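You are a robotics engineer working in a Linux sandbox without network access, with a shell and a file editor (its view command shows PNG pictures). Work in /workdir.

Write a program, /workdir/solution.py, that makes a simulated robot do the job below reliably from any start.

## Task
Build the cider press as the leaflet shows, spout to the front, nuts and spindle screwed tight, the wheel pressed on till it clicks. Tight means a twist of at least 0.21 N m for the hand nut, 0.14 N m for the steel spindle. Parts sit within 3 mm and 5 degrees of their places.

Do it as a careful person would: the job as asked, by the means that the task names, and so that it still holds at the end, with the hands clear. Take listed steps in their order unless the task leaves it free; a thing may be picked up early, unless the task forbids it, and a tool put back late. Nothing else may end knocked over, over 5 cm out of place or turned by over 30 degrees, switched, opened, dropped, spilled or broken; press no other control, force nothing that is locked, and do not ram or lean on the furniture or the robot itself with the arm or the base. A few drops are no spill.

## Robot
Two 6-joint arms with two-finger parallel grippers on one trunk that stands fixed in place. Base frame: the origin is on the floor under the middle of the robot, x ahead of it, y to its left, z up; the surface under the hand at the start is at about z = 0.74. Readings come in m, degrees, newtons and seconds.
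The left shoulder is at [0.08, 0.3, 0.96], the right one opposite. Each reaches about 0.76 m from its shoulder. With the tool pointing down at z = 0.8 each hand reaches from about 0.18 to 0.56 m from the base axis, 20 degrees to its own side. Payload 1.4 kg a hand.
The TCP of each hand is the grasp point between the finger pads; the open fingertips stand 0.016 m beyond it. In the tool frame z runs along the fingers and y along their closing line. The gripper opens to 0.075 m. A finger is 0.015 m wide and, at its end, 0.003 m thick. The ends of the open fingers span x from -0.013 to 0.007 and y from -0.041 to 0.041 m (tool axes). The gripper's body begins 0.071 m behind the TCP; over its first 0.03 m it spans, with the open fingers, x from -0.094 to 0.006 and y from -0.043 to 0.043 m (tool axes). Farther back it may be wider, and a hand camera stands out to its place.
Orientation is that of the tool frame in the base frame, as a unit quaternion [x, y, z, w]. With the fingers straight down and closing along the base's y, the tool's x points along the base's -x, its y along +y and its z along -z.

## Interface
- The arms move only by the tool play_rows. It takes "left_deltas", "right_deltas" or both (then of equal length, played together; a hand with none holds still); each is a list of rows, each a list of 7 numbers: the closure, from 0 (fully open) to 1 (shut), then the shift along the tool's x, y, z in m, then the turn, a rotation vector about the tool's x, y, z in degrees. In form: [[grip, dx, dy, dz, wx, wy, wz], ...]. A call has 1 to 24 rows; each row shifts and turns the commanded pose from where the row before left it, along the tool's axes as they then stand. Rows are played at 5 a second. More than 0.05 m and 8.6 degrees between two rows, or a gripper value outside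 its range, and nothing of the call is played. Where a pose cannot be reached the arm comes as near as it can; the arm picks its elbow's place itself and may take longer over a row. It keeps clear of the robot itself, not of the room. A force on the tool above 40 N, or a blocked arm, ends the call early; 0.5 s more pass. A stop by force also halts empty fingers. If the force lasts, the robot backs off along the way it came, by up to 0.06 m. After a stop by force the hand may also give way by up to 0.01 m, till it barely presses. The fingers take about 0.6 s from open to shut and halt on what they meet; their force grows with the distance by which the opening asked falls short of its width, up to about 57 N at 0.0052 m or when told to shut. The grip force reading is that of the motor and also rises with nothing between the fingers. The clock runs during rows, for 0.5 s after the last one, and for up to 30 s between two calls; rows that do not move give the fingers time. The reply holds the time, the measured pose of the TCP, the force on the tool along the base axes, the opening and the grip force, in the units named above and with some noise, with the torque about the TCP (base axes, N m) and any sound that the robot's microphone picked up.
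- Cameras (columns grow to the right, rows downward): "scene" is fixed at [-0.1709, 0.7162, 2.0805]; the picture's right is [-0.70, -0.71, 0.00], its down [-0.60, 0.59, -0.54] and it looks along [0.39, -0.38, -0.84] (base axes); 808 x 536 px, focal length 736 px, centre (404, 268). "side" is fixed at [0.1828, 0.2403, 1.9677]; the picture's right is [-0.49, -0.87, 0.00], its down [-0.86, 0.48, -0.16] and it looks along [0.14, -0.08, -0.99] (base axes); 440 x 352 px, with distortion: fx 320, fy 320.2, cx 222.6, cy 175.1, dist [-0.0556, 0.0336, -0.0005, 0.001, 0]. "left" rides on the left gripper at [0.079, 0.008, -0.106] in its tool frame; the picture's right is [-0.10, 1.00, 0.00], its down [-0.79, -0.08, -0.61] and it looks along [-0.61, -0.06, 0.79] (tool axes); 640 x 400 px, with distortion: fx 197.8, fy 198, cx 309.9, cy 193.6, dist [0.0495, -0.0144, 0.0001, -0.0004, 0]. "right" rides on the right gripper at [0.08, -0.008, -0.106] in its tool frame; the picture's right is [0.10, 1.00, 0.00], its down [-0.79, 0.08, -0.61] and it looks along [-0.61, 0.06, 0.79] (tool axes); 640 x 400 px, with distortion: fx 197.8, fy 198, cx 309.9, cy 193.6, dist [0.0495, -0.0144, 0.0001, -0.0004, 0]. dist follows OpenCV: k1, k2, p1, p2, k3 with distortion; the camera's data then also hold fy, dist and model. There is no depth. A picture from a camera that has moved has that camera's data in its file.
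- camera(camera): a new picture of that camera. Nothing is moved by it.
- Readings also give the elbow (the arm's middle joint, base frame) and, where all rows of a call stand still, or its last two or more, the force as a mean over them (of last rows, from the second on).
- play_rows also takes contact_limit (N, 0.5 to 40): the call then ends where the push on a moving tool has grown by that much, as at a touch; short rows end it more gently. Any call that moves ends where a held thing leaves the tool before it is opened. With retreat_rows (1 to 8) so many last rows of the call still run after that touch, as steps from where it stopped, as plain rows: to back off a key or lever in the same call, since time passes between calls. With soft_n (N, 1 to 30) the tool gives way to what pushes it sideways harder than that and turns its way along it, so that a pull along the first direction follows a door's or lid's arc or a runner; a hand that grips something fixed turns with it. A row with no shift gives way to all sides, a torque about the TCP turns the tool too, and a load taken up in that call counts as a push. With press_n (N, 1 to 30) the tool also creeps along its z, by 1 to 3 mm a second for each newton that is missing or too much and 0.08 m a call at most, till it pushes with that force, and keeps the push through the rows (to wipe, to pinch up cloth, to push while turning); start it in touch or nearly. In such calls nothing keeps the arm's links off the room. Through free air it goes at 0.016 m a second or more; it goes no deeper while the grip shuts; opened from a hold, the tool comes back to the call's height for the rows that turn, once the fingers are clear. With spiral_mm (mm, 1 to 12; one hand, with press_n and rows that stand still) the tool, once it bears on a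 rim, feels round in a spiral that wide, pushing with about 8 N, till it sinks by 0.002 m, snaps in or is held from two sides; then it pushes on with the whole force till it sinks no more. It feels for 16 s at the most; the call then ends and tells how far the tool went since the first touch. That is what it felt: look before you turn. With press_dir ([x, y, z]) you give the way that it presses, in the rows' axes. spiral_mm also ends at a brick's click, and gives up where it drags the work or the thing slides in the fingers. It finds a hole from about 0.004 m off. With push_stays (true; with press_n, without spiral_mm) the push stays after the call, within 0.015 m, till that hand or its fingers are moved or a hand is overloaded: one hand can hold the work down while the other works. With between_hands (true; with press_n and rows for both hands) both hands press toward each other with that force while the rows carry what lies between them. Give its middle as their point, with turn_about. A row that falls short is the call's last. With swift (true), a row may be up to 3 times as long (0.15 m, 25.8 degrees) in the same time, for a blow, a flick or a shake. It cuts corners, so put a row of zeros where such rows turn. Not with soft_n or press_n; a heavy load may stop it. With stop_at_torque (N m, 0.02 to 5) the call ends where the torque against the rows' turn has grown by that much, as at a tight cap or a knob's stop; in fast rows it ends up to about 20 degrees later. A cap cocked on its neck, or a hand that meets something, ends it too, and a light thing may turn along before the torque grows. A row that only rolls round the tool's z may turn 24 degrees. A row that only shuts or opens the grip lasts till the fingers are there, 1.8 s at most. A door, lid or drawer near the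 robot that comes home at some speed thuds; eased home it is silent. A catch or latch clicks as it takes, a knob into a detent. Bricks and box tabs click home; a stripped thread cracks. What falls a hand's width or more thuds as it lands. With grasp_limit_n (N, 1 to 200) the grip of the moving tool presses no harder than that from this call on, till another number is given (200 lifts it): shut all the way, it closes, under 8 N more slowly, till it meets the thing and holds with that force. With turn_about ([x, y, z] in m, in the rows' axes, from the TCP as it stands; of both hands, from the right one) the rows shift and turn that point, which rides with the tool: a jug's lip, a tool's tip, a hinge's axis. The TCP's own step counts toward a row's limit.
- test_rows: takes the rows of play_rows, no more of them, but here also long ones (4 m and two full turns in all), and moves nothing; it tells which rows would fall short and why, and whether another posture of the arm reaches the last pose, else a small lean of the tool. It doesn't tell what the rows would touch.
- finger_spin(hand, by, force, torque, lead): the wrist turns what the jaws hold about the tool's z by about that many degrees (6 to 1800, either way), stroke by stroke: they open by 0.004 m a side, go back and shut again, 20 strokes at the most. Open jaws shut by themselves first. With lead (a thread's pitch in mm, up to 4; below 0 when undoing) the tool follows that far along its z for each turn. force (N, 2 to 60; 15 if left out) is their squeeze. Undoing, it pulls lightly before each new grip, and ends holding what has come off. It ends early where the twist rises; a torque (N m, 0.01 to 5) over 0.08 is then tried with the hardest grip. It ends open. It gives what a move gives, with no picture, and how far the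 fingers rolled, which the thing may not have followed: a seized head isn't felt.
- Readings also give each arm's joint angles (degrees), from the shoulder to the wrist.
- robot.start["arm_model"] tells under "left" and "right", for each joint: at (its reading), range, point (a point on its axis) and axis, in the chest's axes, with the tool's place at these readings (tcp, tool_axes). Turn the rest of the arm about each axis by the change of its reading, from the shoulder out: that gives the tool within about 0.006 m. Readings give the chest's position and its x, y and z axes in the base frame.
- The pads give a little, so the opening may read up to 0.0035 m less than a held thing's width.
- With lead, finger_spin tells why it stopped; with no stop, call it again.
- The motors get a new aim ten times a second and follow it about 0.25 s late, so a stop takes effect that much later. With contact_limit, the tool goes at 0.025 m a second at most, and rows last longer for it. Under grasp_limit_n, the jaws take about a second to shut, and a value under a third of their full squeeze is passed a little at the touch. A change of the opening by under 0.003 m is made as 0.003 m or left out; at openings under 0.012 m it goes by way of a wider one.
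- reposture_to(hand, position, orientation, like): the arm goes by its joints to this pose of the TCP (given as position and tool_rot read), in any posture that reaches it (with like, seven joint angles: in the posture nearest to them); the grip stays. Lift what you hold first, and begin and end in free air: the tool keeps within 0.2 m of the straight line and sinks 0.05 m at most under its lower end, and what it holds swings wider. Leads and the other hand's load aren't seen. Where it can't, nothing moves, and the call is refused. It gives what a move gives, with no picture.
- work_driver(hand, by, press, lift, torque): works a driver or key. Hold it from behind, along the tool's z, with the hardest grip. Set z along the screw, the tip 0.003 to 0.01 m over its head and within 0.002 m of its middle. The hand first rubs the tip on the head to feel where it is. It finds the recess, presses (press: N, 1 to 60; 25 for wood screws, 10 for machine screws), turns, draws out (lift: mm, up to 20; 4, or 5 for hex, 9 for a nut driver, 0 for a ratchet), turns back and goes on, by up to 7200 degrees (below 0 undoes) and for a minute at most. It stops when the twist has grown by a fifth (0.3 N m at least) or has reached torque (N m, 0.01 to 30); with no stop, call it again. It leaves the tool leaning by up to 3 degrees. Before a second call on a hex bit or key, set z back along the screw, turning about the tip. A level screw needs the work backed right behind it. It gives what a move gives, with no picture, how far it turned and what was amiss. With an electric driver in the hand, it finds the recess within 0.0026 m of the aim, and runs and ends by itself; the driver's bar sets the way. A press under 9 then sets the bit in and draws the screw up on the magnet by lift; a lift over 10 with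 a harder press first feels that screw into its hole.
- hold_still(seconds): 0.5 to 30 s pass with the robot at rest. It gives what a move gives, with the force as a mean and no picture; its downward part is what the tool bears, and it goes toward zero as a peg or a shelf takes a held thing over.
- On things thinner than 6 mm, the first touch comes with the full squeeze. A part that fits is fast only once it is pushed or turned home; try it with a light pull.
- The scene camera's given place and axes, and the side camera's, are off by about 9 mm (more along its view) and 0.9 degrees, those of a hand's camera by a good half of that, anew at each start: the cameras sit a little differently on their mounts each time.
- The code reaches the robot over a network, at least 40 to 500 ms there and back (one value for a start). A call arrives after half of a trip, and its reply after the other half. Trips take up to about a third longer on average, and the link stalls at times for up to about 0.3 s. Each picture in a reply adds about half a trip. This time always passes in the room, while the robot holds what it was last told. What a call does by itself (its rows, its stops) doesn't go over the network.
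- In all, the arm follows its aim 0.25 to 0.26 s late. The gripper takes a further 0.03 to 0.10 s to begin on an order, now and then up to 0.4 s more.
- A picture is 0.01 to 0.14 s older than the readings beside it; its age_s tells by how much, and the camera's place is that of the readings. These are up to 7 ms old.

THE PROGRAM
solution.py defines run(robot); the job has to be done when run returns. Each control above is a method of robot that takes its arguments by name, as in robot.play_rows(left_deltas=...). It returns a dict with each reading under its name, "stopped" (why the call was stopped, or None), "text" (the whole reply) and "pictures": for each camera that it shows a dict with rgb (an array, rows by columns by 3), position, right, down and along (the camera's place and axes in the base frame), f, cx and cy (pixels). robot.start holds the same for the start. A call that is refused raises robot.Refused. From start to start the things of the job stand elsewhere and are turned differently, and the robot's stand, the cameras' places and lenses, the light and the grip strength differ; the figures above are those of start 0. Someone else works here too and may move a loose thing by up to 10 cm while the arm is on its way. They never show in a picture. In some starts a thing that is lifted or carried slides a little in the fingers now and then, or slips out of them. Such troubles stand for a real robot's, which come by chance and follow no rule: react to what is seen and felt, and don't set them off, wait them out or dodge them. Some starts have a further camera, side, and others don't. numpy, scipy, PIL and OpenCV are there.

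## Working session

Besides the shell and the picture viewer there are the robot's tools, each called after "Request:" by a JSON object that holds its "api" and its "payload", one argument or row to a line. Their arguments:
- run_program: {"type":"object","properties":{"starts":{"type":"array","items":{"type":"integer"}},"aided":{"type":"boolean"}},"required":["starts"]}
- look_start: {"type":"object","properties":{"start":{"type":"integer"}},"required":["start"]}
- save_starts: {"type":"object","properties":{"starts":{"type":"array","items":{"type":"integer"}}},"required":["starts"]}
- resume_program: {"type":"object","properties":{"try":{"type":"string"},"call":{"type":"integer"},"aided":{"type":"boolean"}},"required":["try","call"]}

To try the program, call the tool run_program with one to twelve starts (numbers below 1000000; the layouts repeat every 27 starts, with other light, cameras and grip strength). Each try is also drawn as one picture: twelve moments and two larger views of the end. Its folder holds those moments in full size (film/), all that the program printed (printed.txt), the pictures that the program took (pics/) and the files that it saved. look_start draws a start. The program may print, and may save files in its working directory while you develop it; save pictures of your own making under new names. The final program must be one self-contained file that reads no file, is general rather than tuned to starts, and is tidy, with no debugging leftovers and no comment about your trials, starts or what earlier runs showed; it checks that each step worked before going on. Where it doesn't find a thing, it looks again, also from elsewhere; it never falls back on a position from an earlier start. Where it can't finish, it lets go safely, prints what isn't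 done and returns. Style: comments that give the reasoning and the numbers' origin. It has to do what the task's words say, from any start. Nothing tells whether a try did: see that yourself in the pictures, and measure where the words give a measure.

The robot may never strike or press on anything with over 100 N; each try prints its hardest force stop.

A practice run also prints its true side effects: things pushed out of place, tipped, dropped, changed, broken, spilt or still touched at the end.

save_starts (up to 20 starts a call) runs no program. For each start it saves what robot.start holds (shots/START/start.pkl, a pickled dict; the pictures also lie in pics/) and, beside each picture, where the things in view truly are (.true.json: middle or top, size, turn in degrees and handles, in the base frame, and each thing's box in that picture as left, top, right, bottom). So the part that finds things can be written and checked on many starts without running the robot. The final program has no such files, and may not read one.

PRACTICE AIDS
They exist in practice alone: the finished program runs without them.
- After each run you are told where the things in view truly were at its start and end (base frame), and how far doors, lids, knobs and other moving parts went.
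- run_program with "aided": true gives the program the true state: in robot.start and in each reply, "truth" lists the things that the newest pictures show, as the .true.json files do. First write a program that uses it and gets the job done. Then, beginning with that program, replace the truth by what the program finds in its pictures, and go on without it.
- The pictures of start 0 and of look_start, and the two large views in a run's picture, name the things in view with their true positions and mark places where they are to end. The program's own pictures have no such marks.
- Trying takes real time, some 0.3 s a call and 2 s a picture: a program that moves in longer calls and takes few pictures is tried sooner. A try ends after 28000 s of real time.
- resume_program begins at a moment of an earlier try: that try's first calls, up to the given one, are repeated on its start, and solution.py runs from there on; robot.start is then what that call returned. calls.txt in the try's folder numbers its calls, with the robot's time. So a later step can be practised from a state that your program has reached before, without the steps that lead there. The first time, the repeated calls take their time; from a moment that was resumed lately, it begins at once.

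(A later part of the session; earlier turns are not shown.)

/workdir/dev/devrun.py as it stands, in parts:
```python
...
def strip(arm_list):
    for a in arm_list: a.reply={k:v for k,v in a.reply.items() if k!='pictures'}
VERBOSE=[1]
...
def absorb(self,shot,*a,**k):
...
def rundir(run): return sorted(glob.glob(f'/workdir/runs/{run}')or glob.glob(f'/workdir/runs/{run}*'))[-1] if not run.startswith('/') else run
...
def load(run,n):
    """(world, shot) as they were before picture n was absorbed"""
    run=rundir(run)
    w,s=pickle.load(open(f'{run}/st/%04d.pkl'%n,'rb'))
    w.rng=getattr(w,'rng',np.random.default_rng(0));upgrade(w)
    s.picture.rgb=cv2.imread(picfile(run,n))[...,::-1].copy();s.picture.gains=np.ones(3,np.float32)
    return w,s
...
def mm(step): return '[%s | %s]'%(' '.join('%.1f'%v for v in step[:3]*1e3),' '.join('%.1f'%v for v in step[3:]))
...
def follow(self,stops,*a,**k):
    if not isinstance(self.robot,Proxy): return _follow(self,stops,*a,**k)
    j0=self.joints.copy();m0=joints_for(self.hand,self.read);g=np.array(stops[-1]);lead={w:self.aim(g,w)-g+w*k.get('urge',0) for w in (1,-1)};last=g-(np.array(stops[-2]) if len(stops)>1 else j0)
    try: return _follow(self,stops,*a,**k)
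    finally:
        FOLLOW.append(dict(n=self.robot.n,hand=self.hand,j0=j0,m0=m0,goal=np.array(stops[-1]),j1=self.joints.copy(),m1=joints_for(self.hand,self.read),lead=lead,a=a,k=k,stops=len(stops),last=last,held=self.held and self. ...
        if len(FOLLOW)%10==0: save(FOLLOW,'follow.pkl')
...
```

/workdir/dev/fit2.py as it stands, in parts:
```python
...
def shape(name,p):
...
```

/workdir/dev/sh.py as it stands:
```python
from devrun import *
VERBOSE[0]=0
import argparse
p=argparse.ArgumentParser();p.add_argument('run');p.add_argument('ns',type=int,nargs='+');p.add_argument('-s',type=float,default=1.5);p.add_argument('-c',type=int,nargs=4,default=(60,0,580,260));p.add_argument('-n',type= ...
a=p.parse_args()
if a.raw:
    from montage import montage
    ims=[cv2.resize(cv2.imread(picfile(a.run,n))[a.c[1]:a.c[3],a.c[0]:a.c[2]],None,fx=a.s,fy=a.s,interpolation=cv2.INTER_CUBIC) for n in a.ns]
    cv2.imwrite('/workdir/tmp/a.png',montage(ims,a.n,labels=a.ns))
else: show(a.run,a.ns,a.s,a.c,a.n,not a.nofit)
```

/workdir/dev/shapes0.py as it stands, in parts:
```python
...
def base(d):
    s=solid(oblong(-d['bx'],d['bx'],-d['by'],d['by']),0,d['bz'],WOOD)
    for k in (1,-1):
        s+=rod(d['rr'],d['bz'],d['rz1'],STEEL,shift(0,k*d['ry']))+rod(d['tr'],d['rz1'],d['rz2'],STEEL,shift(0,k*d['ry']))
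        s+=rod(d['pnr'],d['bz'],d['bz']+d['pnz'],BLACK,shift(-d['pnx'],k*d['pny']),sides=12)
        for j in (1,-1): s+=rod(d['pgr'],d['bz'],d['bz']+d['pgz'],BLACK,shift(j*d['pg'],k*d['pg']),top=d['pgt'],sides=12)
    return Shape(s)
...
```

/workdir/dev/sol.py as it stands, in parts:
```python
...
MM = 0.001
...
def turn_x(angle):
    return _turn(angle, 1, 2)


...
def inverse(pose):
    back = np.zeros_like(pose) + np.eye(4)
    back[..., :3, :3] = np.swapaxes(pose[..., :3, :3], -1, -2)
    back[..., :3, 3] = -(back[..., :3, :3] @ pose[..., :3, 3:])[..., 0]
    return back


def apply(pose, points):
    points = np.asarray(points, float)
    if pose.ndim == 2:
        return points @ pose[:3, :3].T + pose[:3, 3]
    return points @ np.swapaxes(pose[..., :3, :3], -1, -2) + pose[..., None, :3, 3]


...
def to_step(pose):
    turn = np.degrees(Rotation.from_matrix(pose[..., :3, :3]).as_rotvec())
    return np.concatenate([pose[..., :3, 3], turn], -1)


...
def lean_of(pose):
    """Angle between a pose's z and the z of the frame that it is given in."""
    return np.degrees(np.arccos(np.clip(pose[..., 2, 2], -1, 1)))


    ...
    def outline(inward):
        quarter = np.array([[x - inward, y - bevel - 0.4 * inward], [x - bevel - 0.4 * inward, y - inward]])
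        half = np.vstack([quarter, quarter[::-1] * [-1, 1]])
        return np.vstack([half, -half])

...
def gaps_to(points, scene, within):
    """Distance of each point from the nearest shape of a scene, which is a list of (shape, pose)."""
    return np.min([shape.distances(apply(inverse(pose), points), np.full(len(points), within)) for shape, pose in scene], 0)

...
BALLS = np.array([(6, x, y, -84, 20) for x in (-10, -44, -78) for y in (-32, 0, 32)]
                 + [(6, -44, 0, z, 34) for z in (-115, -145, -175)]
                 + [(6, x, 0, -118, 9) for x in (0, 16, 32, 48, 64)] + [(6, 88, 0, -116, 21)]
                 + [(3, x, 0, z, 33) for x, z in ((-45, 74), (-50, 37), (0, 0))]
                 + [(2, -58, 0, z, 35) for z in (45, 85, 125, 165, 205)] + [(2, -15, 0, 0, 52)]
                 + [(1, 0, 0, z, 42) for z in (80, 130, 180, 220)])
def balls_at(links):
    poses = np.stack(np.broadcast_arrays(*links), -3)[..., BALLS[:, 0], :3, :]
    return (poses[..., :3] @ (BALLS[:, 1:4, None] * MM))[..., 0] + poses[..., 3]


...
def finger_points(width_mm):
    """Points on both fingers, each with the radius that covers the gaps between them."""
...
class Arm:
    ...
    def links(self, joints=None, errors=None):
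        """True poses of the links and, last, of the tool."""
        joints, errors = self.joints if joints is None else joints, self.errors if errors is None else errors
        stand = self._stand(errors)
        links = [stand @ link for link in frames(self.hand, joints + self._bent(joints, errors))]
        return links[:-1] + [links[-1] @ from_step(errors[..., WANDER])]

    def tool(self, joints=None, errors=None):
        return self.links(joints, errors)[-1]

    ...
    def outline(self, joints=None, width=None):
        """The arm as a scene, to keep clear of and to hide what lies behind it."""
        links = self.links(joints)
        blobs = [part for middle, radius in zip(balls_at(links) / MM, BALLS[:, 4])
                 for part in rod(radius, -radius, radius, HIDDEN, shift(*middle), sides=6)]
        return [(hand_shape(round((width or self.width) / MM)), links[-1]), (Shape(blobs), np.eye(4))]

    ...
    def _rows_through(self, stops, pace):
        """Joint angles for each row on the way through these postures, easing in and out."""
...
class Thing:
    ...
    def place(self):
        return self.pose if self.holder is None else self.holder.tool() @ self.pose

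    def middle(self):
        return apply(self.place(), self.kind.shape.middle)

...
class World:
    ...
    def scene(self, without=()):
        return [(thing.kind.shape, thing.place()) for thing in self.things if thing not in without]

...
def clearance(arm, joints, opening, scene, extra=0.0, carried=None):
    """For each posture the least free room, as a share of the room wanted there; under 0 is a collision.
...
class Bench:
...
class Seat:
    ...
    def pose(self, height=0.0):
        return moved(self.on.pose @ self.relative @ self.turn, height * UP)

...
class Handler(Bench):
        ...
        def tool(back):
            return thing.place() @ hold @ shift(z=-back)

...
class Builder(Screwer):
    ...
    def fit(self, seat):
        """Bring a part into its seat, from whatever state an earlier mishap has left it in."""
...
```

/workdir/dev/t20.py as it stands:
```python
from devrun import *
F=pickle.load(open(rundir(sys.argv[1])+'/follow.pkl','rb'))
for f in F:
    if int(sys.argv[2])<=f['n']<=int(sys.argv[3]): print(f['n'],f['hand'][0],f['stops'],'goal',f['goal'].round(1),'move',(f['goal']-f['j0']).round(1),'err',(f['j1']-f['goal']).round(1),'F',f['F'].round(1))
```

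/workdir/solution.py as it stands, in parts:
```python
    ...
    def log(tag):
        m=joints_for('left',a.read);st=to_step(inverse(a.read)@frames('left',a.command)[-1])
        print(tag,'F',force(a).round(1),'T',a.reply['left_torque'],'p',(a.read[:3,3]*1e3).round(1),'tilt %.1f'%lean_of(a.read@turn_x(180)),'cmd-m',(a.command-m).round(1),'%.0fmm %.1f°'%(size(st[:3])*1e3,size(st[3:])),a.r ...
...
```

View /workdir/tmp/a.png

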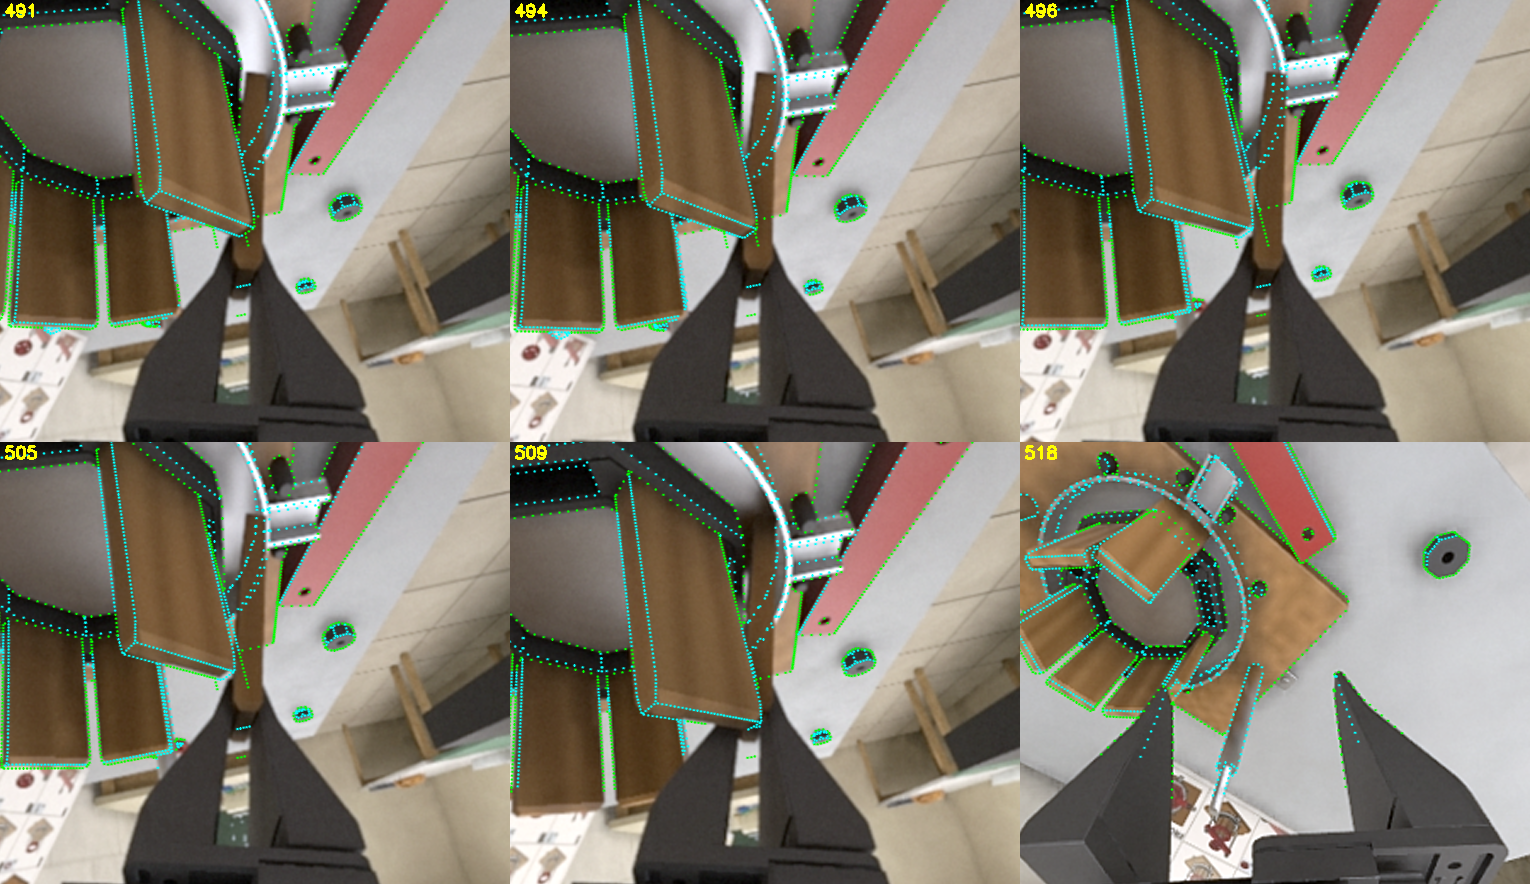

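```bash
cd /workdir/dev; sed -n 290,311p ../runs/037_start173/log.txt | cut -c1-125; python t20.py 037_start175 223 226 2>&1 | cut -c1-200 | head; sed -n 318,345p ../runs/037_start177/log.txt | cut -c1-125| grep -v "== snap"; sed -n 449,468p ../runs/037_start177/log.txt | cut -c1-125| grep -v "== snap"
```

```text
  #418 r cam 0.2mm 0.07° (0.1s) bas93/98 sta*84/46
    hover 424 [-1.7 -2.7 14.1 | -1.8 -0.3 0.6] F [-1.9  0.1 -0.3] w9.0 m84/46  
    down 425 [-0.1 -2.4 15.2 | -1.7 -0.6 0.5] F [ 0.   0.1 -0.1] w9.0 m84/46  
    down 426 [-2.5 -3.1 -4.1 | -2.9 0.5 0.3] F [3.  0.2 0.6] w9.0 m84/46  
    down 426 [-2.5 -3.1 -4.1 | -2.9 0.5 0.3] F [3.  0.2 0.6] w9.0 m84/46  
  #427 r cam 4.6mm 1.37° (0.2s) bas82/85 sta*81/32
    look 427 [3.7 11.4 -1.3 | 0.3 -0.7 -2.9] F [3.  0.2 0.6] w9.0 m81/32  
  #438 r cam 3.1mm 0.69° (0.3s) bas40/82 sta35/65
    look 438 [4.9 13.9 -1.0 | 1.1 -1.0 -2.5] F [-0.5 -0.6  1.8] w9.0 m0/0  
  #441 r cam 1.9mm 0.48° (0.2s) bas91/90 sta*11/27
  #441 r cam 0.1mm 0.00° (0.0s) bas91/90 sta*12/25
  #441 r cam 0.1mm 0.00° (0.0s) bas91/90 sta*0/26
  #448 r cam 1.2mm 0.27° (0.2s) bas95/92
  #455 r cam 2.1mm 0.33° (0.2s) bas86/97
  #462 r cam 1.5mm 0.27° (0.3s) bas89/96
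  #469 r cam 0.5mm 0.06° (0.4s) bas91/95 sta16/79 sta*100/17
  #476 r cam 0.7mm 0.07° (0.4s) bas93/91
    hover 482 [10.0 6.0 23.2 | -0.5 -3.0 0.5] F [-1.6 -0.6 -0.7] w9.0 m0/0  
    down 483 [3.6 2.0 6.5 | -1.4 -1.2 0.5] F [ 2.3  1.  -0.1] w9.0 m0/0  
    down 483 [3.6 2.0 6.5 | -1.4 -1.2 0.5] F [ 2.3  1.  -0.1] w9.0 m0/0  
    down 484 [1.8 1.7 12.8 | 0.4 -1.0 0.4] F [-2.4 -2.  -0.2] w9.0 m0/0  
  #485 r cam 6.9mm 0.51° (0.4s) bas92/78 sta*23/185
226 l 2 goal [-73.1  59.3  55.2  31.9 -61.3 -54.7] move [-64.5  20.3  -5.3 -30.7 -57.5  31.6] err [ 27.7 -11.6   1.1   6.3  11.1  -8.6] F [-1.2 -1.3  0.1]
  #643 r cam 0.5mm 0.06° (0.2s) bas100/71 sta*100/69
    look 643 [-0.5 0.2 6.2 | -0.2 -0.1 0.0] F [-0.5  0.1 -0.7] w8.9 m100/69  
  #646 r cam 0.3mm 0.09° (0.2s) bas88/189
    left 646 [0.8 1.4 2.1 | 0.9 -1.1 0.5] F [ 1.4  0.2 -0.7] w23.9 m83/74  
++ done 6 stave fails 0 at [42.5 -43.0 30.6 | -0.4 0.1 45.4] truth ([537, 7, 820], -135.0)
-- fit 7 stave call 646 t 1108.5
    direct stave 0.8 646  F [-0.3  0.3  0.1] w23.8   
    take stave right grip 0 tilt 30 at [ 0.39 -0.36  0.8 ] ([380, -359, 798], -95.0)
  #650 r cam 1.5mm 0.24° (0.1s) 
  #652 r cam 0.9mm 0.16° (0.1s) 
  #654 r cam 0.5mm 0.08° (0.1s) 
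!! call 659 play_rows heard thud stopped stopped in row 8 (right hand): the held thing left the tool; the commanded pose is n
While fitting the stave: the right arm was stopped: stopped in row 8 (right hand): the held thing left the tool; the commande
  #669 r cam 2.3mm 0.32° (0.1s) sta35/184 sta44/92
  #673 r cam 0.6mm 0.33° (0.2s) bas100/41 sta1/147 pan22/9
  #676 r cam 1.2mm 0.22° (0.2s) bas100/39 sta2/123 pan21/14
  #680 r cam 1.7mm 0.06° (0.1s) 
    find stave 0.91 [ 0.52 -0.39  0.74] tilt 89 True 680  F [0.  0.1 0. ] w23.8 m95/153  
-- fit 7 stave call 680 t 1174.0
    direct stave 1.1 680  F [0.  0.1 0. ] w23.8   
    take stave right grip 0 tilt 30 at [ 0.39 -0.3   0.8 ] ([385, -305, 798], -95.0)
  #684 r cam 0.3mm 0.15° (0.2s) bas96/106
  #687 r cam 0.7mm 0.11° (0.2s) bas94/105
  #690 r cam 0.2mm 0.06° (0.2s) bas95/108
  #699 r cam 1.4mm 0.19° (0.2s) bas100/72 sta*80/119
  #704 r cam 0.4mm 0.04° (0.2s) bas98/76 sta*92/55
    down 1033 [-1.1 5.9 23.1 | -0.5 0.1 0.6] F [-1.3 -2.   4.3] w8.9 m86/52  
    down 1034 [-0.5 7.0 20.4 | 2.6 0.5 1.2] F [-0.2 -0.6  3.9] w8.9 m86/52  
  #1035 r cam 0.4mm 0.13° (0.2s) bas97/37 sta*75/62
    look 1035 [-0.5 6.9 21.1 | 2.7 0.5 1.2] F [-0.2 -0.6  3.9] w8.9 m75/62  
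  #1039 r cam 0.9mm 0.27° (0.2s) bas77/36 sta*77/63
    look 1039 [0.4 9.2 20.3 | 4.0 1.0 1.5] F [-0.8 -1.4  1.2] w8.9 m77/63  
While fitting the stave: the stave did not go into its seat.
  #1052 l cam 1.0mm 0.26° (0.3s) bas99/119
-- fit 8 stave call 1052 t 1771.4
    direct stave 6.9 1052  F [-0.4 -0.5 -0.3] w74.9   
    take stave right grip 0 tilt 74 at [ 0.27 -0.56  1.11] ([278, -585, 1092], -51.0)
While fitting the stave: the stave cannot be brought to its place as it is held.
-- fit 8 stave call 1057 t 1784.1
    direct stave 28.3 1057  F [ 0.2 -0.6 -0. ] w74.9   
    by_hand inf 1057  F [ 0.2 -0.6 -0. ] w74.9   
    take stave right grip 0 tilt 74 at [ 0.27 -0.56  1.11] ([278, -585, 1092], -51.0)
While fitting the stave: the stave cannot be brought to its place as it is held.
```

```bash
cd /workdir/dev; cat src/65_search.py | sed -n 1,151p
```

```text
# --------------------------------------------------------------------------------------
# Finding things anywhere on the table, from pictures laid out as if seen from above.
# --------------------------------------------------------------------------------------

CELL = 0.003
# A chart reaches this far beyond where things are sought: half the beam and its surroundings.
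RIM = 0.165


def pattern(shape, rest):
    """Points to know a lying shape by: on its upper edges (with their directions), within it, and beside it."""
    corners = apply(rest, shape.corners)
    x, y = np.meshgrid(*(np.arange(corners[:, k].min() - 0.012, corners[:, k].max() + 0.012, 0.0015) for k in (0, 1)),
                       indexing="ij")
    above = shift(z=TABLE_Z + 4)
    rays = unit(np.stack([x, y, np.full(x.shape, -4.0)], -1).reshape(-1, 3))
    depth = first_hits(above, rays, [(shape, moved(rest, TABLE_Z * UP))])[0]
    height = np.maximum(4 + depth * rays[:, 2], 0).reshape(x.shape).astype(np.float32)
    top = cv2.dilate(height, np.ones((3, 3)))
    slope = [cv2.GaussianBlur(part, (0, 0), 1) for part in np.gradient(height)]
    brink = (top - height > 0.0035) & (np.hypot(*slope) > 0.0005)
    beside = (cv2.dilate(height, np.ones((13, 13))) > 0.002) & (cv2.dilate(height, np.ones((7, 7))) < 0.002)
    rng = np.random.default_rng(0)

    def some(mask, count, *columns):
        return rng.permutation(np.stack([column[mask] for column in columns], 1))[:count]

    within = rng.permutation(apply(rest, shape.cloud))[:20]
    return (some(brink, 130, x, y, top, np.degrees(np.arctan2(slope[1], slope[0]))),
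            np.vstack([some(cv2.erode(height, np.ones((3, 3))) > 0.002, 40, x, y, height), within]),
            some(beside, 50, x, y, np.minimum(cv2.dilate(height, np.ones((13, 13))), 0.03) / 2))


def propped(shape, pose, scene):
    """A lying shape that pokes into other things, tipped up about its far end till it rests on them."""
    points = apply(pose, shape.cloud)
    inside = gaps_to(points, scene, 0.001) < -0.001
    if inside.any():
        end = points[size(points - points[inside].mean(0)).argmax()]
        axis = unit(np.cross(points[inside].mean(0) - end, UP))
        for angle in range(2, 50, 2):
            tipping = shift(*end) @ from_step(np.r_[0, 0, 0, angle * axis]) @ shift(*-end)
            if gaps_to(apply(tipping, points), scene, 0.001).min() > -0.001:
                return tipping @ pose
    return pose


class Chart:
    """A stretch of table as several pictures show it, at any height.  Known things are left blank."""

    def __init__(self, shots, known, middle, half):
        self.x, self.y = (np.arange(middle[k] - half[k] - RIM, middle[k] + half[k] + RIM, CELL) for k in (0, 1))
        self.shots, self.levels = shots, {}
        self.sources = [(shot.picture, shot.picture.uncovered(known + shot.aim())) for shot in shots]

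    def level(self, stuff, height):
        """At this height: how much each cell looks like the stuff, and the edges there as a doubled angle."""
        height = round(height / 0.005) * 0.005 if height < 0.035 else round(height / 0.015) * 0.015
        if (stuff, height) not in self.levels:
            sums, total = 0, 0.15
            x, y = np.meshgrid(self.x[::4], self.y[::4], indexing="ij")
            for picture, uncovered in self.sources:
                seen = apply(inverse(picture.pose), np.stack([x, y, np.full(x.shape, TABLE_Z + height)], -1))
                coarse = np.dstack([picture.pixels(seen), (0.3 / size(seen)) ** 3 * (seen[..., 2] > 0.05)])
                fine = cv2.warpAffine(coarse.astype(np.float32), np.eye(2, 3) * 4, (len(self.y), len(self.x)))
                weight = fine[..., 2] * picture.inside(fine[..., :2]) * picture.sample(fine[..., :2], uncovered)
                look = picture.sample(fine[..., :2], picture.likeness(stuff))
                along_x, along_y = (cv2.Sobel(look, -1, k, 1 - k) / 4 for k in (0, 1))
                square = along_x ** 2 + along_y ** 2
                edges = np.stack([along_x ** 2 - along_y ** 2, 2 * along_x * along_y]) / (square + 0.08)
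                sums = sums + weight * np.vstack([[square / (square + 0.15) if stuff == STEEL else look], edges])
                total = total + weight
            self.levels[stuff, height] = sums / total
        return self.levels[stuff, height]

    def scores(self, shape, rest, yaws):
        """For each yaw, how well a shape that lies in this way matches with its origin at each cell."""
        brink, within, beside = pattern(shape, rest)
        rim = int(RIM / CELL)
        for yaw in yaws:
            score = 0
            for points, share in ((brink, None), (within, 1), (beside, -1)):
                for point, (i, j) in zip(points, np.round(apply(turn_z(yaw), points[:, :3])[:, :2] / CELL).astype(int)):
                    layers = self.level(shape.stuff[0], point[2])[:, rim + i:i - rim, rim + j:j - rim]
                    if share is None:
                        angle = np.radians(2 * (point[3] + yaw))
                        score += layers[1] * float(np.cos(angle) / len(points))
                        score += layers[2] * float(np.sin(angle) / len(points))
                    else:
                        score += layers[0] * (share / len(points))
            yield score

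    def ranking(self, kind, rests, known):
        """Poses at which a kind of thing may lie, the best match first, off the places that known things take up."""
        rim = int(RIM / CELL)
        cells = np.stack(np.meshgrid(self.x, self.y, TABLE_Z, indexing="ij"), -1)[:, :, 0]
        props = gaps_to(cells.reshape(-1, 3) + 0.005 * UP, known, 0.01).reshape(cells.shape[:2]) < 0.01
        cells, sought, poses = cells[rim:-rim, rim:-rim], BOWL if kind is PAN else kind, []
        left, which = -np.inf, 0
        for rest in rests:
            period = 360 / sought.turns if rest[2, 2] > 0.99 else 360
            # From one yaw to the next the thing's far end moves by about three cells.
            count = 1 if period <= 360 / ROUND else int(np.ceil(period * kind.shape.radius / 0.5))
            yaws = np.arange(count) * period / count
            for yaw, score in zip(yaws, self.scores(sought.shape, rest, yaws)):
                poses.append(turn_z(yaw) @ rest)
                if kind is SPINDLE and rest is not kind.rests[0]:
                    # It can lean so steeply only with its collar on something.
                    i, j = np.round(apply(poses[-1], kind.grips[0].pose[:3, 3])[:2] / CELL).astype(int)
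                    score = score - ~props[rim + i:i - rim, rim + j:j - rim]
                left, which = np.maximum(left, score), np.where(score > left, len(poses) - 1, which)
        middles = cells + apply(np.array(poses), [kind.shape.middle])[which, 0] * [1, 1, 0]
        for shape, pose in known:
            left -= (np.abs(apply(inverse(pose), middles) - shape.middle) < 0.7 * shape.half)[..., :2].all(-1) \
                * (size(middles - apply(pose, shape.middle)) < shape.radius + 0.03) * (shape is not BASE.shape)
        while True:
            cell = np.unravel_index(left.argmax(), left.shape)
            pose = poses[which[cell]]
            if kind is PAN:
                # The spout is too small a part of the pan to be matched with the rest.
                yaws = np.arange(0, 360, 3)
                pose = turn_z(yaws[np.argmax([spout[cell] for spout in self.scores(SPOUT, kind.rests[0], yaws)])])
            pose = moved(pose, cells[cell])
            yield propped(kind.shape, pose, known) if kind is SPINDLE else pose
            left = left - (size(middles - middles[cell]) < 0.012 + 0.1 * kind.shape.radius)

    def try_out(self, kind, pose, known, rng):
        """Fit a guess to the edges in the nearest pictures: the share of its outline that they bear out, and the pose."""
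        middle = apply(pose, kind.shape.middle)
        carry = carry_step(inverse(pose) @ shift(*middle)) * spread_of(pose)
        cov, error, borne, points = carry @ carry.T, 25 * FIT_ERROR, 0, 20
        shots = [shot for shot in self.shots if shot.picture.inside(shot.picture.pixels(apply(inverse(shot.picture.pose), middle)))]
        shots = sorted(shots, key=lambda shot: size(shot.picture.pose[:3, 3] - middle))[:6]
        for k, shot in enumerate(2 * shots):
            match = Match(shot.picture, [(kind.shape, pose)] + known + shot.aim(), 0, 1.5 * cov + error, rng)
            if match.share > 0.35:
                gain = match.gain(cov, np.eye(6), error)
                pose, cov = pose @ from_step(gain @ match.pull), cov - gain @ match.firm @ cov
            if k >= len(shots):
                borne, points = borne + match.share * match.points, points + match.points
        sunk = gaps_to(apply(pose, kind.shape.cloud), known, 0.001).min() < -0.005
        return borne / points * (not sunk), pose

    def likely(self, kind, rests, known, rng):
        """Where a kind of thing may lie: pairs of share and pose, the best first.  The chart alone is easily misled."""
        guesses, least = [], 4 if len(rests) > 1 else 1
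        for pose in itertools.islice(self.ranking(kind, rests, known), 20 if kind is SPINDLE else 8):
            guesses.append(self.try_out(kind, pose, known, rng))
            if len(guesses) >= least and max(share for share, _ in guesses) > 0.75:
                break
        return sorted(guesses, key=lambda guess: -guess[0])
```

```bash
cd /workdir/dev; python t20.py 037_start173 415 440 2>&1 | cut -c1-200; sed -n 280,290p ../runs/037_start173/log.txt | cut -c1-125; cat > t38.py <<'E'
from devrun import *
b=pickle.load(open(rundir('037_start175')+'/snap/t0226.pkl','rb'));a=b.arms[0]
print(a.joints.round(1),(a.tool()[:3,3]*1e3).round(0))
for th in b.world.things:
    c=clearance(a,a.joints[None],a.width,[(th.kind.shape,th.place())])[0]
    if c<2.5: print(th.kind.name,th.middle().round(3),c)
print('none',clearance(a,a.joints[None],a.width,[])[0],'other',clearance(a,a.joints[None],a.width,b.arms[1].outline())[0])
F=pickle.load(open(rundir('037_start175')+'/follow.pkl','rb'));f=[f for f in F if f['n']==226][0];print(f['j0'].round(1),f['stops'],f['a'])
for u in np.linspace(0,1,11):
    j=f['j0']+u*(f['goal']-f['j0']);print(round(u,1),(a.tool(j)[:3,3]*1e3).round(0),clearance(a,j[None],.046,b.world.scene())[0].round(2))
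E
python t38.py; grep -n "^22[3-7] " ../runs/037_start175/calls.txt; grep -i -A3 "side effect\|hardest" ../runs/037_start175/printed.txt | head
```

```text
415 r 1 goal [ 31.5  71.3  13.6  83.7 -22.5 -40. ] move [ 0.2  0.8 -2.   3.6  0.   0. ] err [-0.2 -3.5  7.4 -6.2  0.  -0. ] F [1.  1.2 2. ]
416 r 1 goal [ 31.3  71.3  13.6  83.7 -22.5 -40. ] move [ 0.   3.4 -7.4  6.2  0.   0. ] err [-0.2 -3.4  6.9 -5.1 -0.1 -0.2] F [-0.6 -1.4  1.9]
417 r 1 goal [ 31.5  71.3  13.6  83.7 -22.6 -40.2] move [ 0.3  3.3 -6.8  5.1  0.   0. ] err [-0.2 -1.5  4.2 -2.1  0.   0. ] F [-0.1  0.1  1.9]
419 r 1 goal [ 28.5  71.9  13.6  84.5 -33.5 -44. ] move [ -2.8   2.2  -4.2   3.  -10.9  -3.8] err [-0.8 -1.5  7.6 -5.  -0.1 -0.4] F [ 2.1 -0.1 -0.4]
420 r 1 goal [ 28.5  71.8  13.8  84.5 -33.5 -44.4] move [ 0.8  1.4 -7.4  5.   0.   0. ] err [-0.3 -0.8  4.6 -3.3  0.1 -0.1] F [ 0.6  0.1 -0.8]
421 r 1 goal [ 28.5  71.8  13.9  84.5 -33.5 -44.5] move [ 0.4  0.8 -4.5  3.3  0.   0. ] err [-0.3  2.3 -0.1  0.3  0.1 -0.1] F [ 0.1 -0.7 -1.1]
422 r 1 goal [ 28.6  71.8  13.8  84.9 -33.4 -44.6] move [ 0.4 -2.3  0.   0.   0.   0. ] err [ 0.2 -2.5  3.6 -2.5 -0.1 -0.1] F [ 0.3 -0.5  0.2]
423 r 1 goal [ 28.5  71.7  14.   84.5 -33.5 -44.7] move [-0.2  2.5 -3.3  2.2  0.   0. ] err [ 0.1 -1.2  3.5 -2.3 -0.2  0. ] F [1.9 0.3 3.3]
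424 r 1 goal [ 28.4  71.8  14.   84.5 -33.7 -44.7] move [-0.3  1.2 -3.6  2.3  0.   0. ] err [-0.1 -2.1  5.5 -3.2 -0.3 -0.1] F [-1.9  0.1 -0.3]
425 r 1 goal [ 28.3  69.6  19.5  81.3 -34.  -44.8] move [-0.  -0.1  0.   0.   0.   0. ] err [-0.  -0.2  0.4 -0.4  0.1  0. ] F [ 0.   0.1 -0.1]
426 r 1 goal [ 28.5  72.9  13.6  83.9 -33.9 -43.8] move [ 0.3  3.6 -6.3  3.   0.1  0.9] err [ 0.1 -0.9  5.3 -3.4  0.5 -0.4] F [3.  0.2 0.6]
436 r 20 goal [ 28.6  70.9  21.8  78.7 -33.4 -44.3] move [ 0.  -1.1  2.9 -1.8  0.   0. ] err [-0.2  2.  -2.6  2.2 -0.4 -0.6] F [-0.8  0.4 -0.5]
439 r 3 goal [ 28.2  72.   13.6  84.9 -33.9 -44.8] move [-0.   0.9 -7.1  6.2 -0.  -0. ] err [-0.1 -2.3  5.  -2.5 -0.1 -0.1] F [-0.9 -0.2 -0.8]
  #407 r cam 0.0mm 0.01° (0.0s) bas90/86 sta*40/45
  #407 r cam 0.0mm 0.01° (0.1s) bas90/86 sta*48/47
  #409 r cam 0.4mm 0.15° (0.2s) bas88/81 sta*54/116
  #409 r cam 0.0mm 0.01° (0.0s) bas88/81 sta*50/26
  #409 r cam 0.0mm 0.00° (0.0s) bas88/81 sta*64/28
  #411 r cam 1.0mm 0.16° (0.2s) bas89/86 sta*34/35
  #411 r cam 0.0mm 0.01° (0.1s) bas89/86 sta*38/36
  #411 r cam 0.0mm 0.01° (0.1s) bas89/86 sta*48/37
  #418 r cam 5.8mm 1.76° (0.2s) bas93/98 sta*18/179
  #418 r cam 0.2mm 0.08° (0.1s) bas93/98 sta*29/109
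  #418 r cam 0.2mm 0.07° (0.1s) bas93/98 sta*84/46
[-45.3  47.7  56.3  38.2 -50.3 -63.3] [535. -42. 949.]
none 2.5 other 2.5
[ -8.5  39.   60.5  62.6  -3.8 -86.3] 2 (1.0,)
0.0 [552. 189. 948.] 2.5
0.1 [553. 147. 934.] 2.5
0.2 [550. 105. 921.] 2.5
0.3 [543.  62. 910.] 2.5
0.4 [531.  18. 900.] 2.5
0.5 [513. -25. 892.] 2.5
0.6 [491. -67. 885.] 2.5
0.7 [ 463. -108.  879.] 2.5
0.8 [ 429. -146.  874.] 2.5
0.9 [ 391. -181.  871.] 2.5
1.0 [ 347. -211.  868.] 2.5
223:223 404.3 s camera
224:224 411.3 s reposture_to
225:225 414.1 s play_rows
226:226 414.9 s reposture_to
227:227 416.5 s hold_still
```

```bash
cd /workdir/dev; cat > t39.py <<'E'
from devrun import *
b=pickle.load(open(rundir('037_start175')+'/snap/s02.pkl','rb'));b.world.rng=b.rng
class Stop(Exception): pass
def follow(self,stops,pace=1,**k):
    print('stops',self.joints.round(1),np.round(stops,1),pace)
    P=self._rows_through(stops,pace)
    for i,j in enumerate(P):
        L=self.links(j);pts=np.vstack([balls_at(L),apply(L[-1],finger_points(60)[:,:3])]);r=np.r_[BALLS[:,4]*MM,finger_points(60)[:,3]]
        best=min(((gaps_to(pts,[(t.kind.shape,t.place())],.2)-r).min(),t.kind.name,(gaps_to(pts,[(t.kind.shape,t.place())],.2)-r).argmin()) for t in b.world.things)
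        print(i+1,j.round(0),(L[-1][:3,3]*1e3).round(0),'%.0f'%(best[0]*1e3),best[1:])
    raise Stop
Arm.follow=follow;Arm.pin=lambda s,pose=None:None
Bench.report=lambda *a:None
try: b.fit(b.seats[3])
except Stop: pass
print(b.base.pose[:3,3],len(BALLS))
E
python t39.py
```

```text
stops [ -8.6  39.   60.7  62.5  -3.8 -86.3] [[-64.4  51.5  52.5   9.4 -50.8 -57.4]
 [-73.1  59.3  55.2  31.9 -61.3 -54.7]] 1.0
1 [-11.  40.  60.  60.  -6. -85.] [558. 170. 946.] 78 ('base', np.int64(62))
2 [-16.  41.  60.  56. -10. -83.] [567. 137. 945.] 42 ('base', np.int64(62))
3 [-20.  42.  59.  51. -14. -80.] [573. 102. 945.] 12 ('base', np.int64(49))
4 [-25.  43.  58.  47. -18. -78.] [577.  65. 947.] 22 ('base', np.int64(35))
5 [-29.  44.  58.  43. -21. -76.] [576.  27. 950.] 25 ('base', np.int64(75))
6 [-34.  45.  57.  38. -25. -73.] [572. -12. 955.] 49 ('base', np.int64(92))
7 [-39.  46.  56.  34. -29. -71.] [563. -51. 960.] 83 ('base', np.int64(108))
8 [-43.  47.  56.  30. -33. -68.] [551. -89. 967.] 120 ('base', np.int64(124))
9 [-48.  48.  55.  25. -37. -66.] [ 534. -127.  974.] 110 ('stave', np.int64(17))
10 [-52.  49.  54.  21. -40. -64.] [ 513. -164.  982.] 112 ('stave', np.int64(17))
11 [-57.  50.  54.  17. -44. -61.] [ 487. -198.  991.] 120 ('stave', np.int64(17))
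12 [-61.  51.  53.  13. -48. -59.] [ 458. -230.  999.] 130 ('stave', np.int64(88))
13 [-65.  52.  53.  11. -51. -57.] [ 430. -251.  996.] 125 ('stave', np.int64(48))
14 [-66.  53.  53.  15. -53. -57.] [ 414. -247.  967.] 102 ('stave', np.int64(48))
15 [-68.  55.  54.  19. -55. -56.] [ 398. -241.  939.] 73 ('stave', np.int64(48))
16 [-70.  56.  54.  23. -57. -56.] [ 382. -234.  914.] 49 ('stave', np.int64(48))
17 [-71.  58.  55.  27. -59. -55.] [ 366. -224.  892.] 36 ('stave', np.int64(36))
18 [-72.  59.  55.  30. -61. -55.] [ 353. -216.  875.] 33 ('stave', np.int64(36))
19 [-73.  59.  55.  32. -61. -55.] [ 347. -211.  868.] 34 ('stave', np.int64(36))
[0.59 0.19 0.74] 31
```

```bash
cd /workdir/dev; cat > t40.py <<'E'
from devrun import *
VERBOSE[0]=0
for run,ns in (('037_start177',(1035,)),('037_start167',None),('037_start170',None)):
    L=open(rundir(run)+'/log.txt').read().splitlines()
    k=[i for i,l in enumerate(L) if 'stave did not go' in l][-1]
    k0=max(i for i in range(k) if L[i].startswith('-- fit'))
    print(run);print('\n'.join(l[:100] for l in L[k0:k] if l.strip().startswith(('take','hover','look','direct')))[:1300])
    n=int([l for l in L[k0:k] if l.strip().startswith('look')][-2].split()[1])
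    w,s=load(run,n);w.absorb(s);a=s.arm;th=a.held
    print(n,'tool in stave',mm(to_step(inverse(th.pose))),'tilt %.0f'%lean_of(a.tool()@turn_x(180)),a.joints.round(0))
    Ls=a.links();fp=finger_points(round(a.width/MM));pts=np.vstack([balls_at(Ls),apply(Ls[-1],fp[:,:3])]);r=np.r_[BALLS[:,4]*MM,fp[:,3]]
    for t in w.things:
        if t is th: continue
        g=gaps_to(pts,[(t.kind.shape,t.place())],.2)-r;g2=gaps_to(apply(th.place(),th.kind.shape.cloud),[(t.kind.shape,t.place())],.2).min()
        if min(g.min(),g2)<.008: print('  ',t.kind.name,'hand %.1f'%(g.min()*1e3),(apply(inverse(Ls[-1]),pts[g.argmin()])*1e3).round(0),'part %.1f'%(g2*1e3))
E
python t40.py
```

```text
037_start177
    direct stave 0.7 715  F [0.  0.1 0. ] w23.8   
    take stave right grip 0 tilt 27 at [ 0.34 -0.35  0.8 ] ([330, -355, 798], -95.0)
    hover 771 [4.4 5.1 29.3 | -1.4 -1.0 -0.5] F [ 2.1 -1.2  6.1] w9.1 m29/17  
    look 775 [8.5 -11.5 32.7 | -12.6 -0.2 5.5] F [ 0.6 -2.3  6.3] w9.1 m72/11  
    look 779 [8.7 -11.5 32.6 | -12.1 0.1 6.0] F [0.5 0.5 1.5] w8.9 m69/0  
    hover 823 [1.8 5.3 27.8 | -0.1 -0.4 0.8] F [-0.2 -1.2  1.9] w8.9 m60/10  
    look 827 [2.8 5.0 28.4 | 0.7 -0.2 1.1] F [-0.1 -1.4  5.2] w8.9 m98/51  
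    look 831 [2.8 9.5 27.9 | 1.7 -0.8 2.1] F [-0.6  0.6  1.9] w8.9 m0/0  
    hover 875 [-4.0 6.7 26.1 | -0.3 0.6 0.8] F [-1.3  0.2  2.4] w9.1 m72/54  
    look 879 [0.7 3.7 22.8 | -2.4 -1.2 1.1] F [-0.4 -1.7  4.1] w9.1 m70/60  
    look 883 [3.3 7.1 22.3 | -1.2 -2.3 1.1] F [-0.6 -1.1  1.9] w8.9 m93/44  
    hover 927 [-2.6 2.4 22.9 | -1.4 0.2 0.5] F [-1.5  1.   0.4] w8.9 m83/53  
    look 931 [1.2 14.0 17.4 | 7.1 0.2 1.4] F [-0.4 -0.1  2.5] w8.9 m76/67  
    look 935 [2.3 15.1 16.8 | 7.9 -0.0 2.3] F [-0.5 -1.1 -0.1] w8.9 m0/0  
    hover 979 [-3.6 3.7 25.8 | -0.8 1.0 0.8] F [0.1 1.4 0.6] w9.1 m72/55  
    look 983 [-0.2 8.4 20.3 | 2.5 0.5 1.1] F [-0.9 -1.1  3.3] w8.9 m77/61  
    look 987 [0.3 6.8 20.8 | 2.4 0.4 1.6] F [-0.2  0.1  0.4] w8.9 m78/66  
    hover 1031 
1035 tool in stave [-14.8 -1.7 75.7 | 153.5 -1.8 -90.1] tilt 64 [ 32.  38.  98.  -2. -52. -33.]
   stave hand -3.5 [-4. -7. 12.] part 1.1
   ring hand 55.9 [  88.    0. -116.] part 5.2
037_start167
    direct stave 1.1 416  F [-0.4 -0.9 -0.4] w23.9   
    take stave right grip 0 tilt 39 at [ 0.46 -0.28  0.8 ] ([456, -281, 798], -93.0)
    hover 454 [1.0 -0.8 21.8 | -2.0 0.8 -0.0] F [-1.1  0.  -0.5] w9.0 m92/78  
    look 458 [2.2 2.7 21.0 | 0.5 -0.9 0.2] F [0.5 0.4 3.4] w9.0 m89/76  
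    look 462 [2.1 2.5 21.1 | 0.6 -0.8 0.5] F [ 0.4 -0.3 -0.8] w9.0 m89/77  
    hover 469 [-0.8 -0.5 21.9 | -1.5 1.2 0.3] F [-2.3 -0.5 -0.7] w9.0 m91/78  
    look 473 [2.2 3.2 21.0 | 0.9 -0.7 0.1] F [ 0.9 -0.4  1.9] w9.0 m86/76  
    look 477 [1.9 2.7 21.2 | 0.7 -0.5 0.4] F [1.  1.4 0.6] w9.0 m90/77  
    hover 492 [-1.1 0.0 22.1 | -1.2 1.2 0.2] F [ 0.9  0.5 -1.2] w9.0 m92/79  
    look 496 [2.6 3.2 20.9 | 0.9 -0.8 0.9] F [-0.2 -0.8  2.2] w9.0 m82/76  
    look 500 [2.3 3.1 22.0 | 0.8 -0.7 1.2] F [-2.7 -1.  -0.5] w9.0 m85/77  
    hover 505 [1.0 0.1 21.8 | -1.3 1.2 -0.1] F [-1.4 -1.1 -0.1] w9.0 m84/45  
    look 509 [2.2 2.4 20.9 | 0.4 -0.9 0.0] F [-2.9 -1.9  0.3] w9.0 m81/44  
    look 513 [2.4 2.6 21.0 | 0.4 -1.1 0.2] F [-1.5 -1.  -0.8] w9.0 m83/43  
    hover 522 [0.2 -0.7 22.0 | -1.2 1.4 0.1] F [-0.7  0.  -0.5] w9.0 m86/43  
    look 526 [2.3 2.3 21.0 | 0.8 -0.8 -0.1] F [-1.4 -1.6  2.8] w9.0 m84/45  
    look 530 [2.2 2.5 21.0 | 0.7 -0.8 -0.1] F [-2.  -1.1  0.6] w9.0 m84/44  
    hover 540
544 tool in stave [-5.1 -0.0 92.4 | 0.3 139.2 -0.0] tilt 42 [33. 48. 65. 23. -8. -5.]
   stave hand 15.7 [ 6. -4.  1.] part 6.3
   stave hand 13.6 [-1. -4. 16.] part 5.0
   ring hand 83.5 [ 7.  7. 12.] part 5.3
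037_start170
    direct stave 3.9 468  F [ 0.1  1.4 -1.6] w23.9   
    take stave right grip 5 tilt 54 at [ 0.54 -0.34  0.8 ] ([530, -342, 798], -77.0)
    hover 496 [1.6 -0.7 22.6 | -1.6 -1.0 -1.0] F [-1.5 -0.9 -0.7] w38.6 m100/88  
    look 500 [5.8 4.5 16.5 | 1.0 -2.1 0.5] F [ 1.2 -0.8  0.3] w38.6 m94/92  
    look 504 [5.4 4.4 16.6 | 0.7 -1.6 0.8] F [-0.9 -0.8 -1.4] w38.6 m92/202  
    hover 517 [2.0 -1.3 18.5 | -1.7 -0.1 -0.5] F [0.7 0.4 0.3] w38.6 m86/122  
    look 521 [5.9 3.5 16.4 | 0.7 -1.6 0.1] F [ 0.4 -0.1  0.5] w38.6 m94/204  
    look 525 [5.7 3.9 16.4 | 0.5 -1.4 0.1] F [ 0.1 -0.3  0. ] w38.6 m95/203  
    hover 541 [2.7 -1.1 22.9 | -1.8 -1.4 -1.6] F [-0.2 -0.1 -0.4] w38.6 m100/93  
    look 545 [6.8 4.2 16.4 | 0.8 -2.4 0.1] F [-1.  -1.3 -0.4] w38.6 m92/203  
    look 549 [6.5 4.6 16.6 | 0.7 -1.8 -0.4] F [ 0.  -0.3  0. ] w38.6 m96/205  
    hover 556 [0.9 -1.3 19.3 | -2.3 -0.4 -0.0] F [0.3 0.8 0.1] w38.6 m74/94  
    look 560 [6.0 4.3 16.5 | 1.0 -2.0 0.2] F [0.8 1.2 1.6] w38.6 m93/208  
    look 564 [6.0 4.2 16.3 | 0.7 -2.0 0.5] F [-1.   0.1 -1.1] w38.6 m93/208  
    hover 571 [1.6 0.3 22.2 | -2.1 -1.0 0.3] F [ 0.6  0.  -0.6] w38.6 m87/206  
    look 575 [7.1 3.4 16.4 | 1.0 -2.5 -0.2] F [-0.2  0.4  0.4] w38.6 m89/203  
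    look 579 [7.0 3.4 16.3 | 0.8 -2.3 0.1] F [-0.2  1.2  0.8
593 tool in stave [-0.4 5.7 106.4 | 86.7 98.3 -45.7] tilt 58 [39. 50. 68.  8. 24. 16.]
   stave hand 10.8 [ 7. 22. 12.] part 3.6
   ring hand 93.7 [  7. -22.  12.] part 0.5
```

```bash
cd /workdir/dev; grep -v "^  #\|== snap\|down " ../runs/037_start164/log.txt | sed -n 13,42p | cut -c1-135; N=$(grep "^    look" ../runs/037_start164/log.txt | sed -n 1p | awk '{print $2}'); M=$(grep "^    hover" ../runs/037_start164/log.txt | sed -n 1p | awk '{print $2}'); python sh.py 037_start164 $M $N -s 1.3 -c 20 0 620 330
```

```text
-- fit 0 pan call 73 t 134.4
    direct pan 0.6 73  F [0.2 0.  0.1] w74.9   
    take pan left grip 20 tilt 21 at [0.47 0.42 0.75] ([492, 421, 752], 180.0)
!! call 92 play_rows heard None stopped stopped in row 7 (left hand): the held thing left the tool; the commanded pose is now the measu
While fitting the pan: the left arm was stopped: stopped in row 7 (left hand): the held thing left the tool; the commanded pose is now 
-- fit 0 pan call 102 t 177.6
    direct pan 0.6 102  F [-0.8  0.5 -0.3] w74.9   
    take pan left grip 2 tilt 37 at [0.46 0.41 0.75] ([496, 422, 752], 179.0)
    hover 164 [0.6 -13.6 14.8 | -2.7 -0.2 -1.1] F [ 0.6 -0.9 -2.5] w2.8 m82/364  
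    look 167 [0.1 -14.1 7.4 | -2.5 -0.6 -1.4] F [-1.  -1.4  0.1] w2.8 m79/353  
    look 171 [0.0 -14.2 7.8 | -2.6 -0.8 -0.9] F [ 0.4  0.2 -1.4] w2.8 m80/358  
    hover 215 [-0.9 -13.4 12.8 | -2.5 -0.0 -1.9] F [-0.3 -0.4 -2.5] w2.8 m83/354  
    look 218 [3.0 -13.8 9.0 | -1.9 -1.0 -1.7] F [ 0.5 -2.4  0.1] w2.8 m80/370  
    look 222 [1.3 -14.0 7.9 | -1.8 -0.1 -1.4] F [ 0.   1.4 -2.9] w2.8 m77/354  
    hover 266 [1.0 -14.5 14.4 | -3.3 -0.7 -0.7] F [ 0.9 -1.3 -3.5] w2.8 m80/365  
    look 269 [2.2 -14.1 8.7 | -2.3 -1.2 -1.0] F [-0.8 -1.7 -0.8] w2.8 m81/358  
    look 273 [0.8 -14.3 8.1 | -2.2 -0.7 -0.7] F [-0.2 -0.1 -1.7] w2.8 m81/357  
    hover 317 [1.3 -13.8 13.9 | -2.9 -0.4 -1.2] F [-0.4 -2.  -2. ] w2.8 m84/359  
    look 320 [-0.1 -14.1 8.0 | -2.1 -0.6 -1.8] F [-1.9 -1.8 -1.2] w2.4 m79/354  
    look 324 [-1.4 -14.2 8.1 | -1.8 -0.4 -1.7] F [ 1.3 -1.4 -2.3] w2.8 m80/355  
    hover 368 [-2.0 -14.8 11.9 | -2.8 -0.4 -1.5] F [ 1.4 -1.3 -3.1] w2.8 m80/362  
    look 371 [0.4 -14.0 7.9 | -1.5 -0.4 -1.4] F [-0.9 -1.2 -0.3] w2.4 m83/344  
    look 375 [-0.1 -14.0 8.8 | -0.9 -0.5 -1.0] F [ 0.2 -1.7 -2.1] w2.4 m81/354  
    hover 419 [0.6 -14.8 13.8 | -3.3 -0.5 -1.0] F [-0.3 -2.  -1.6] w2.4 m81/350  
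    look 422 [1.9 -14.5 7.8 | -2.6 -0.7 -1.0] F [-1.3 -1.4  0. ] w2.4 m82/340  
    look 426 [0.9 -14.0 7.5 | -2.3 -0.3 -0.5] F [-0.3 -0.5 -2. ] w2.4 m83/341  
While fitting the pan: the pan did not go into its seat.
-- fit 0 pan call 432 t 639.0
    direct pan 21.8 432  F [ 0.4 -1.6 -3.5] w2.8   
    by_stopover 3.8 432  F [ 0.4 -1.6 -3.5] w2.8   Traceback (most recent call last):
  File "/workdir/dev/sh.py", line 10, in <module>
    else: show(a.run,a.ns,a.s,a.c,a.n,not a.nofit)
          ~~~~^^^^^^^^^^^^^^^^^^^^^^^^^^^^^^^^^^^^
  File "/workdir/dev/devrun.py", line 78, in show
    w,s=load(run,n)
        ~~~~^^^^^^^
  File "/workdir/dev/devrun.py", line 61, in load
    w,s=pickle.load(open(f'{run}/st/%04d.pkl'%n,'rb'))
                    ~~~~^^^^^^^^^^^^^^^^^^^^^^^^^^^^^
FileNotFoundError: [Errno 2] No such file or directory: '/workdir/runs/037_start164/st/0164.pkl'
```

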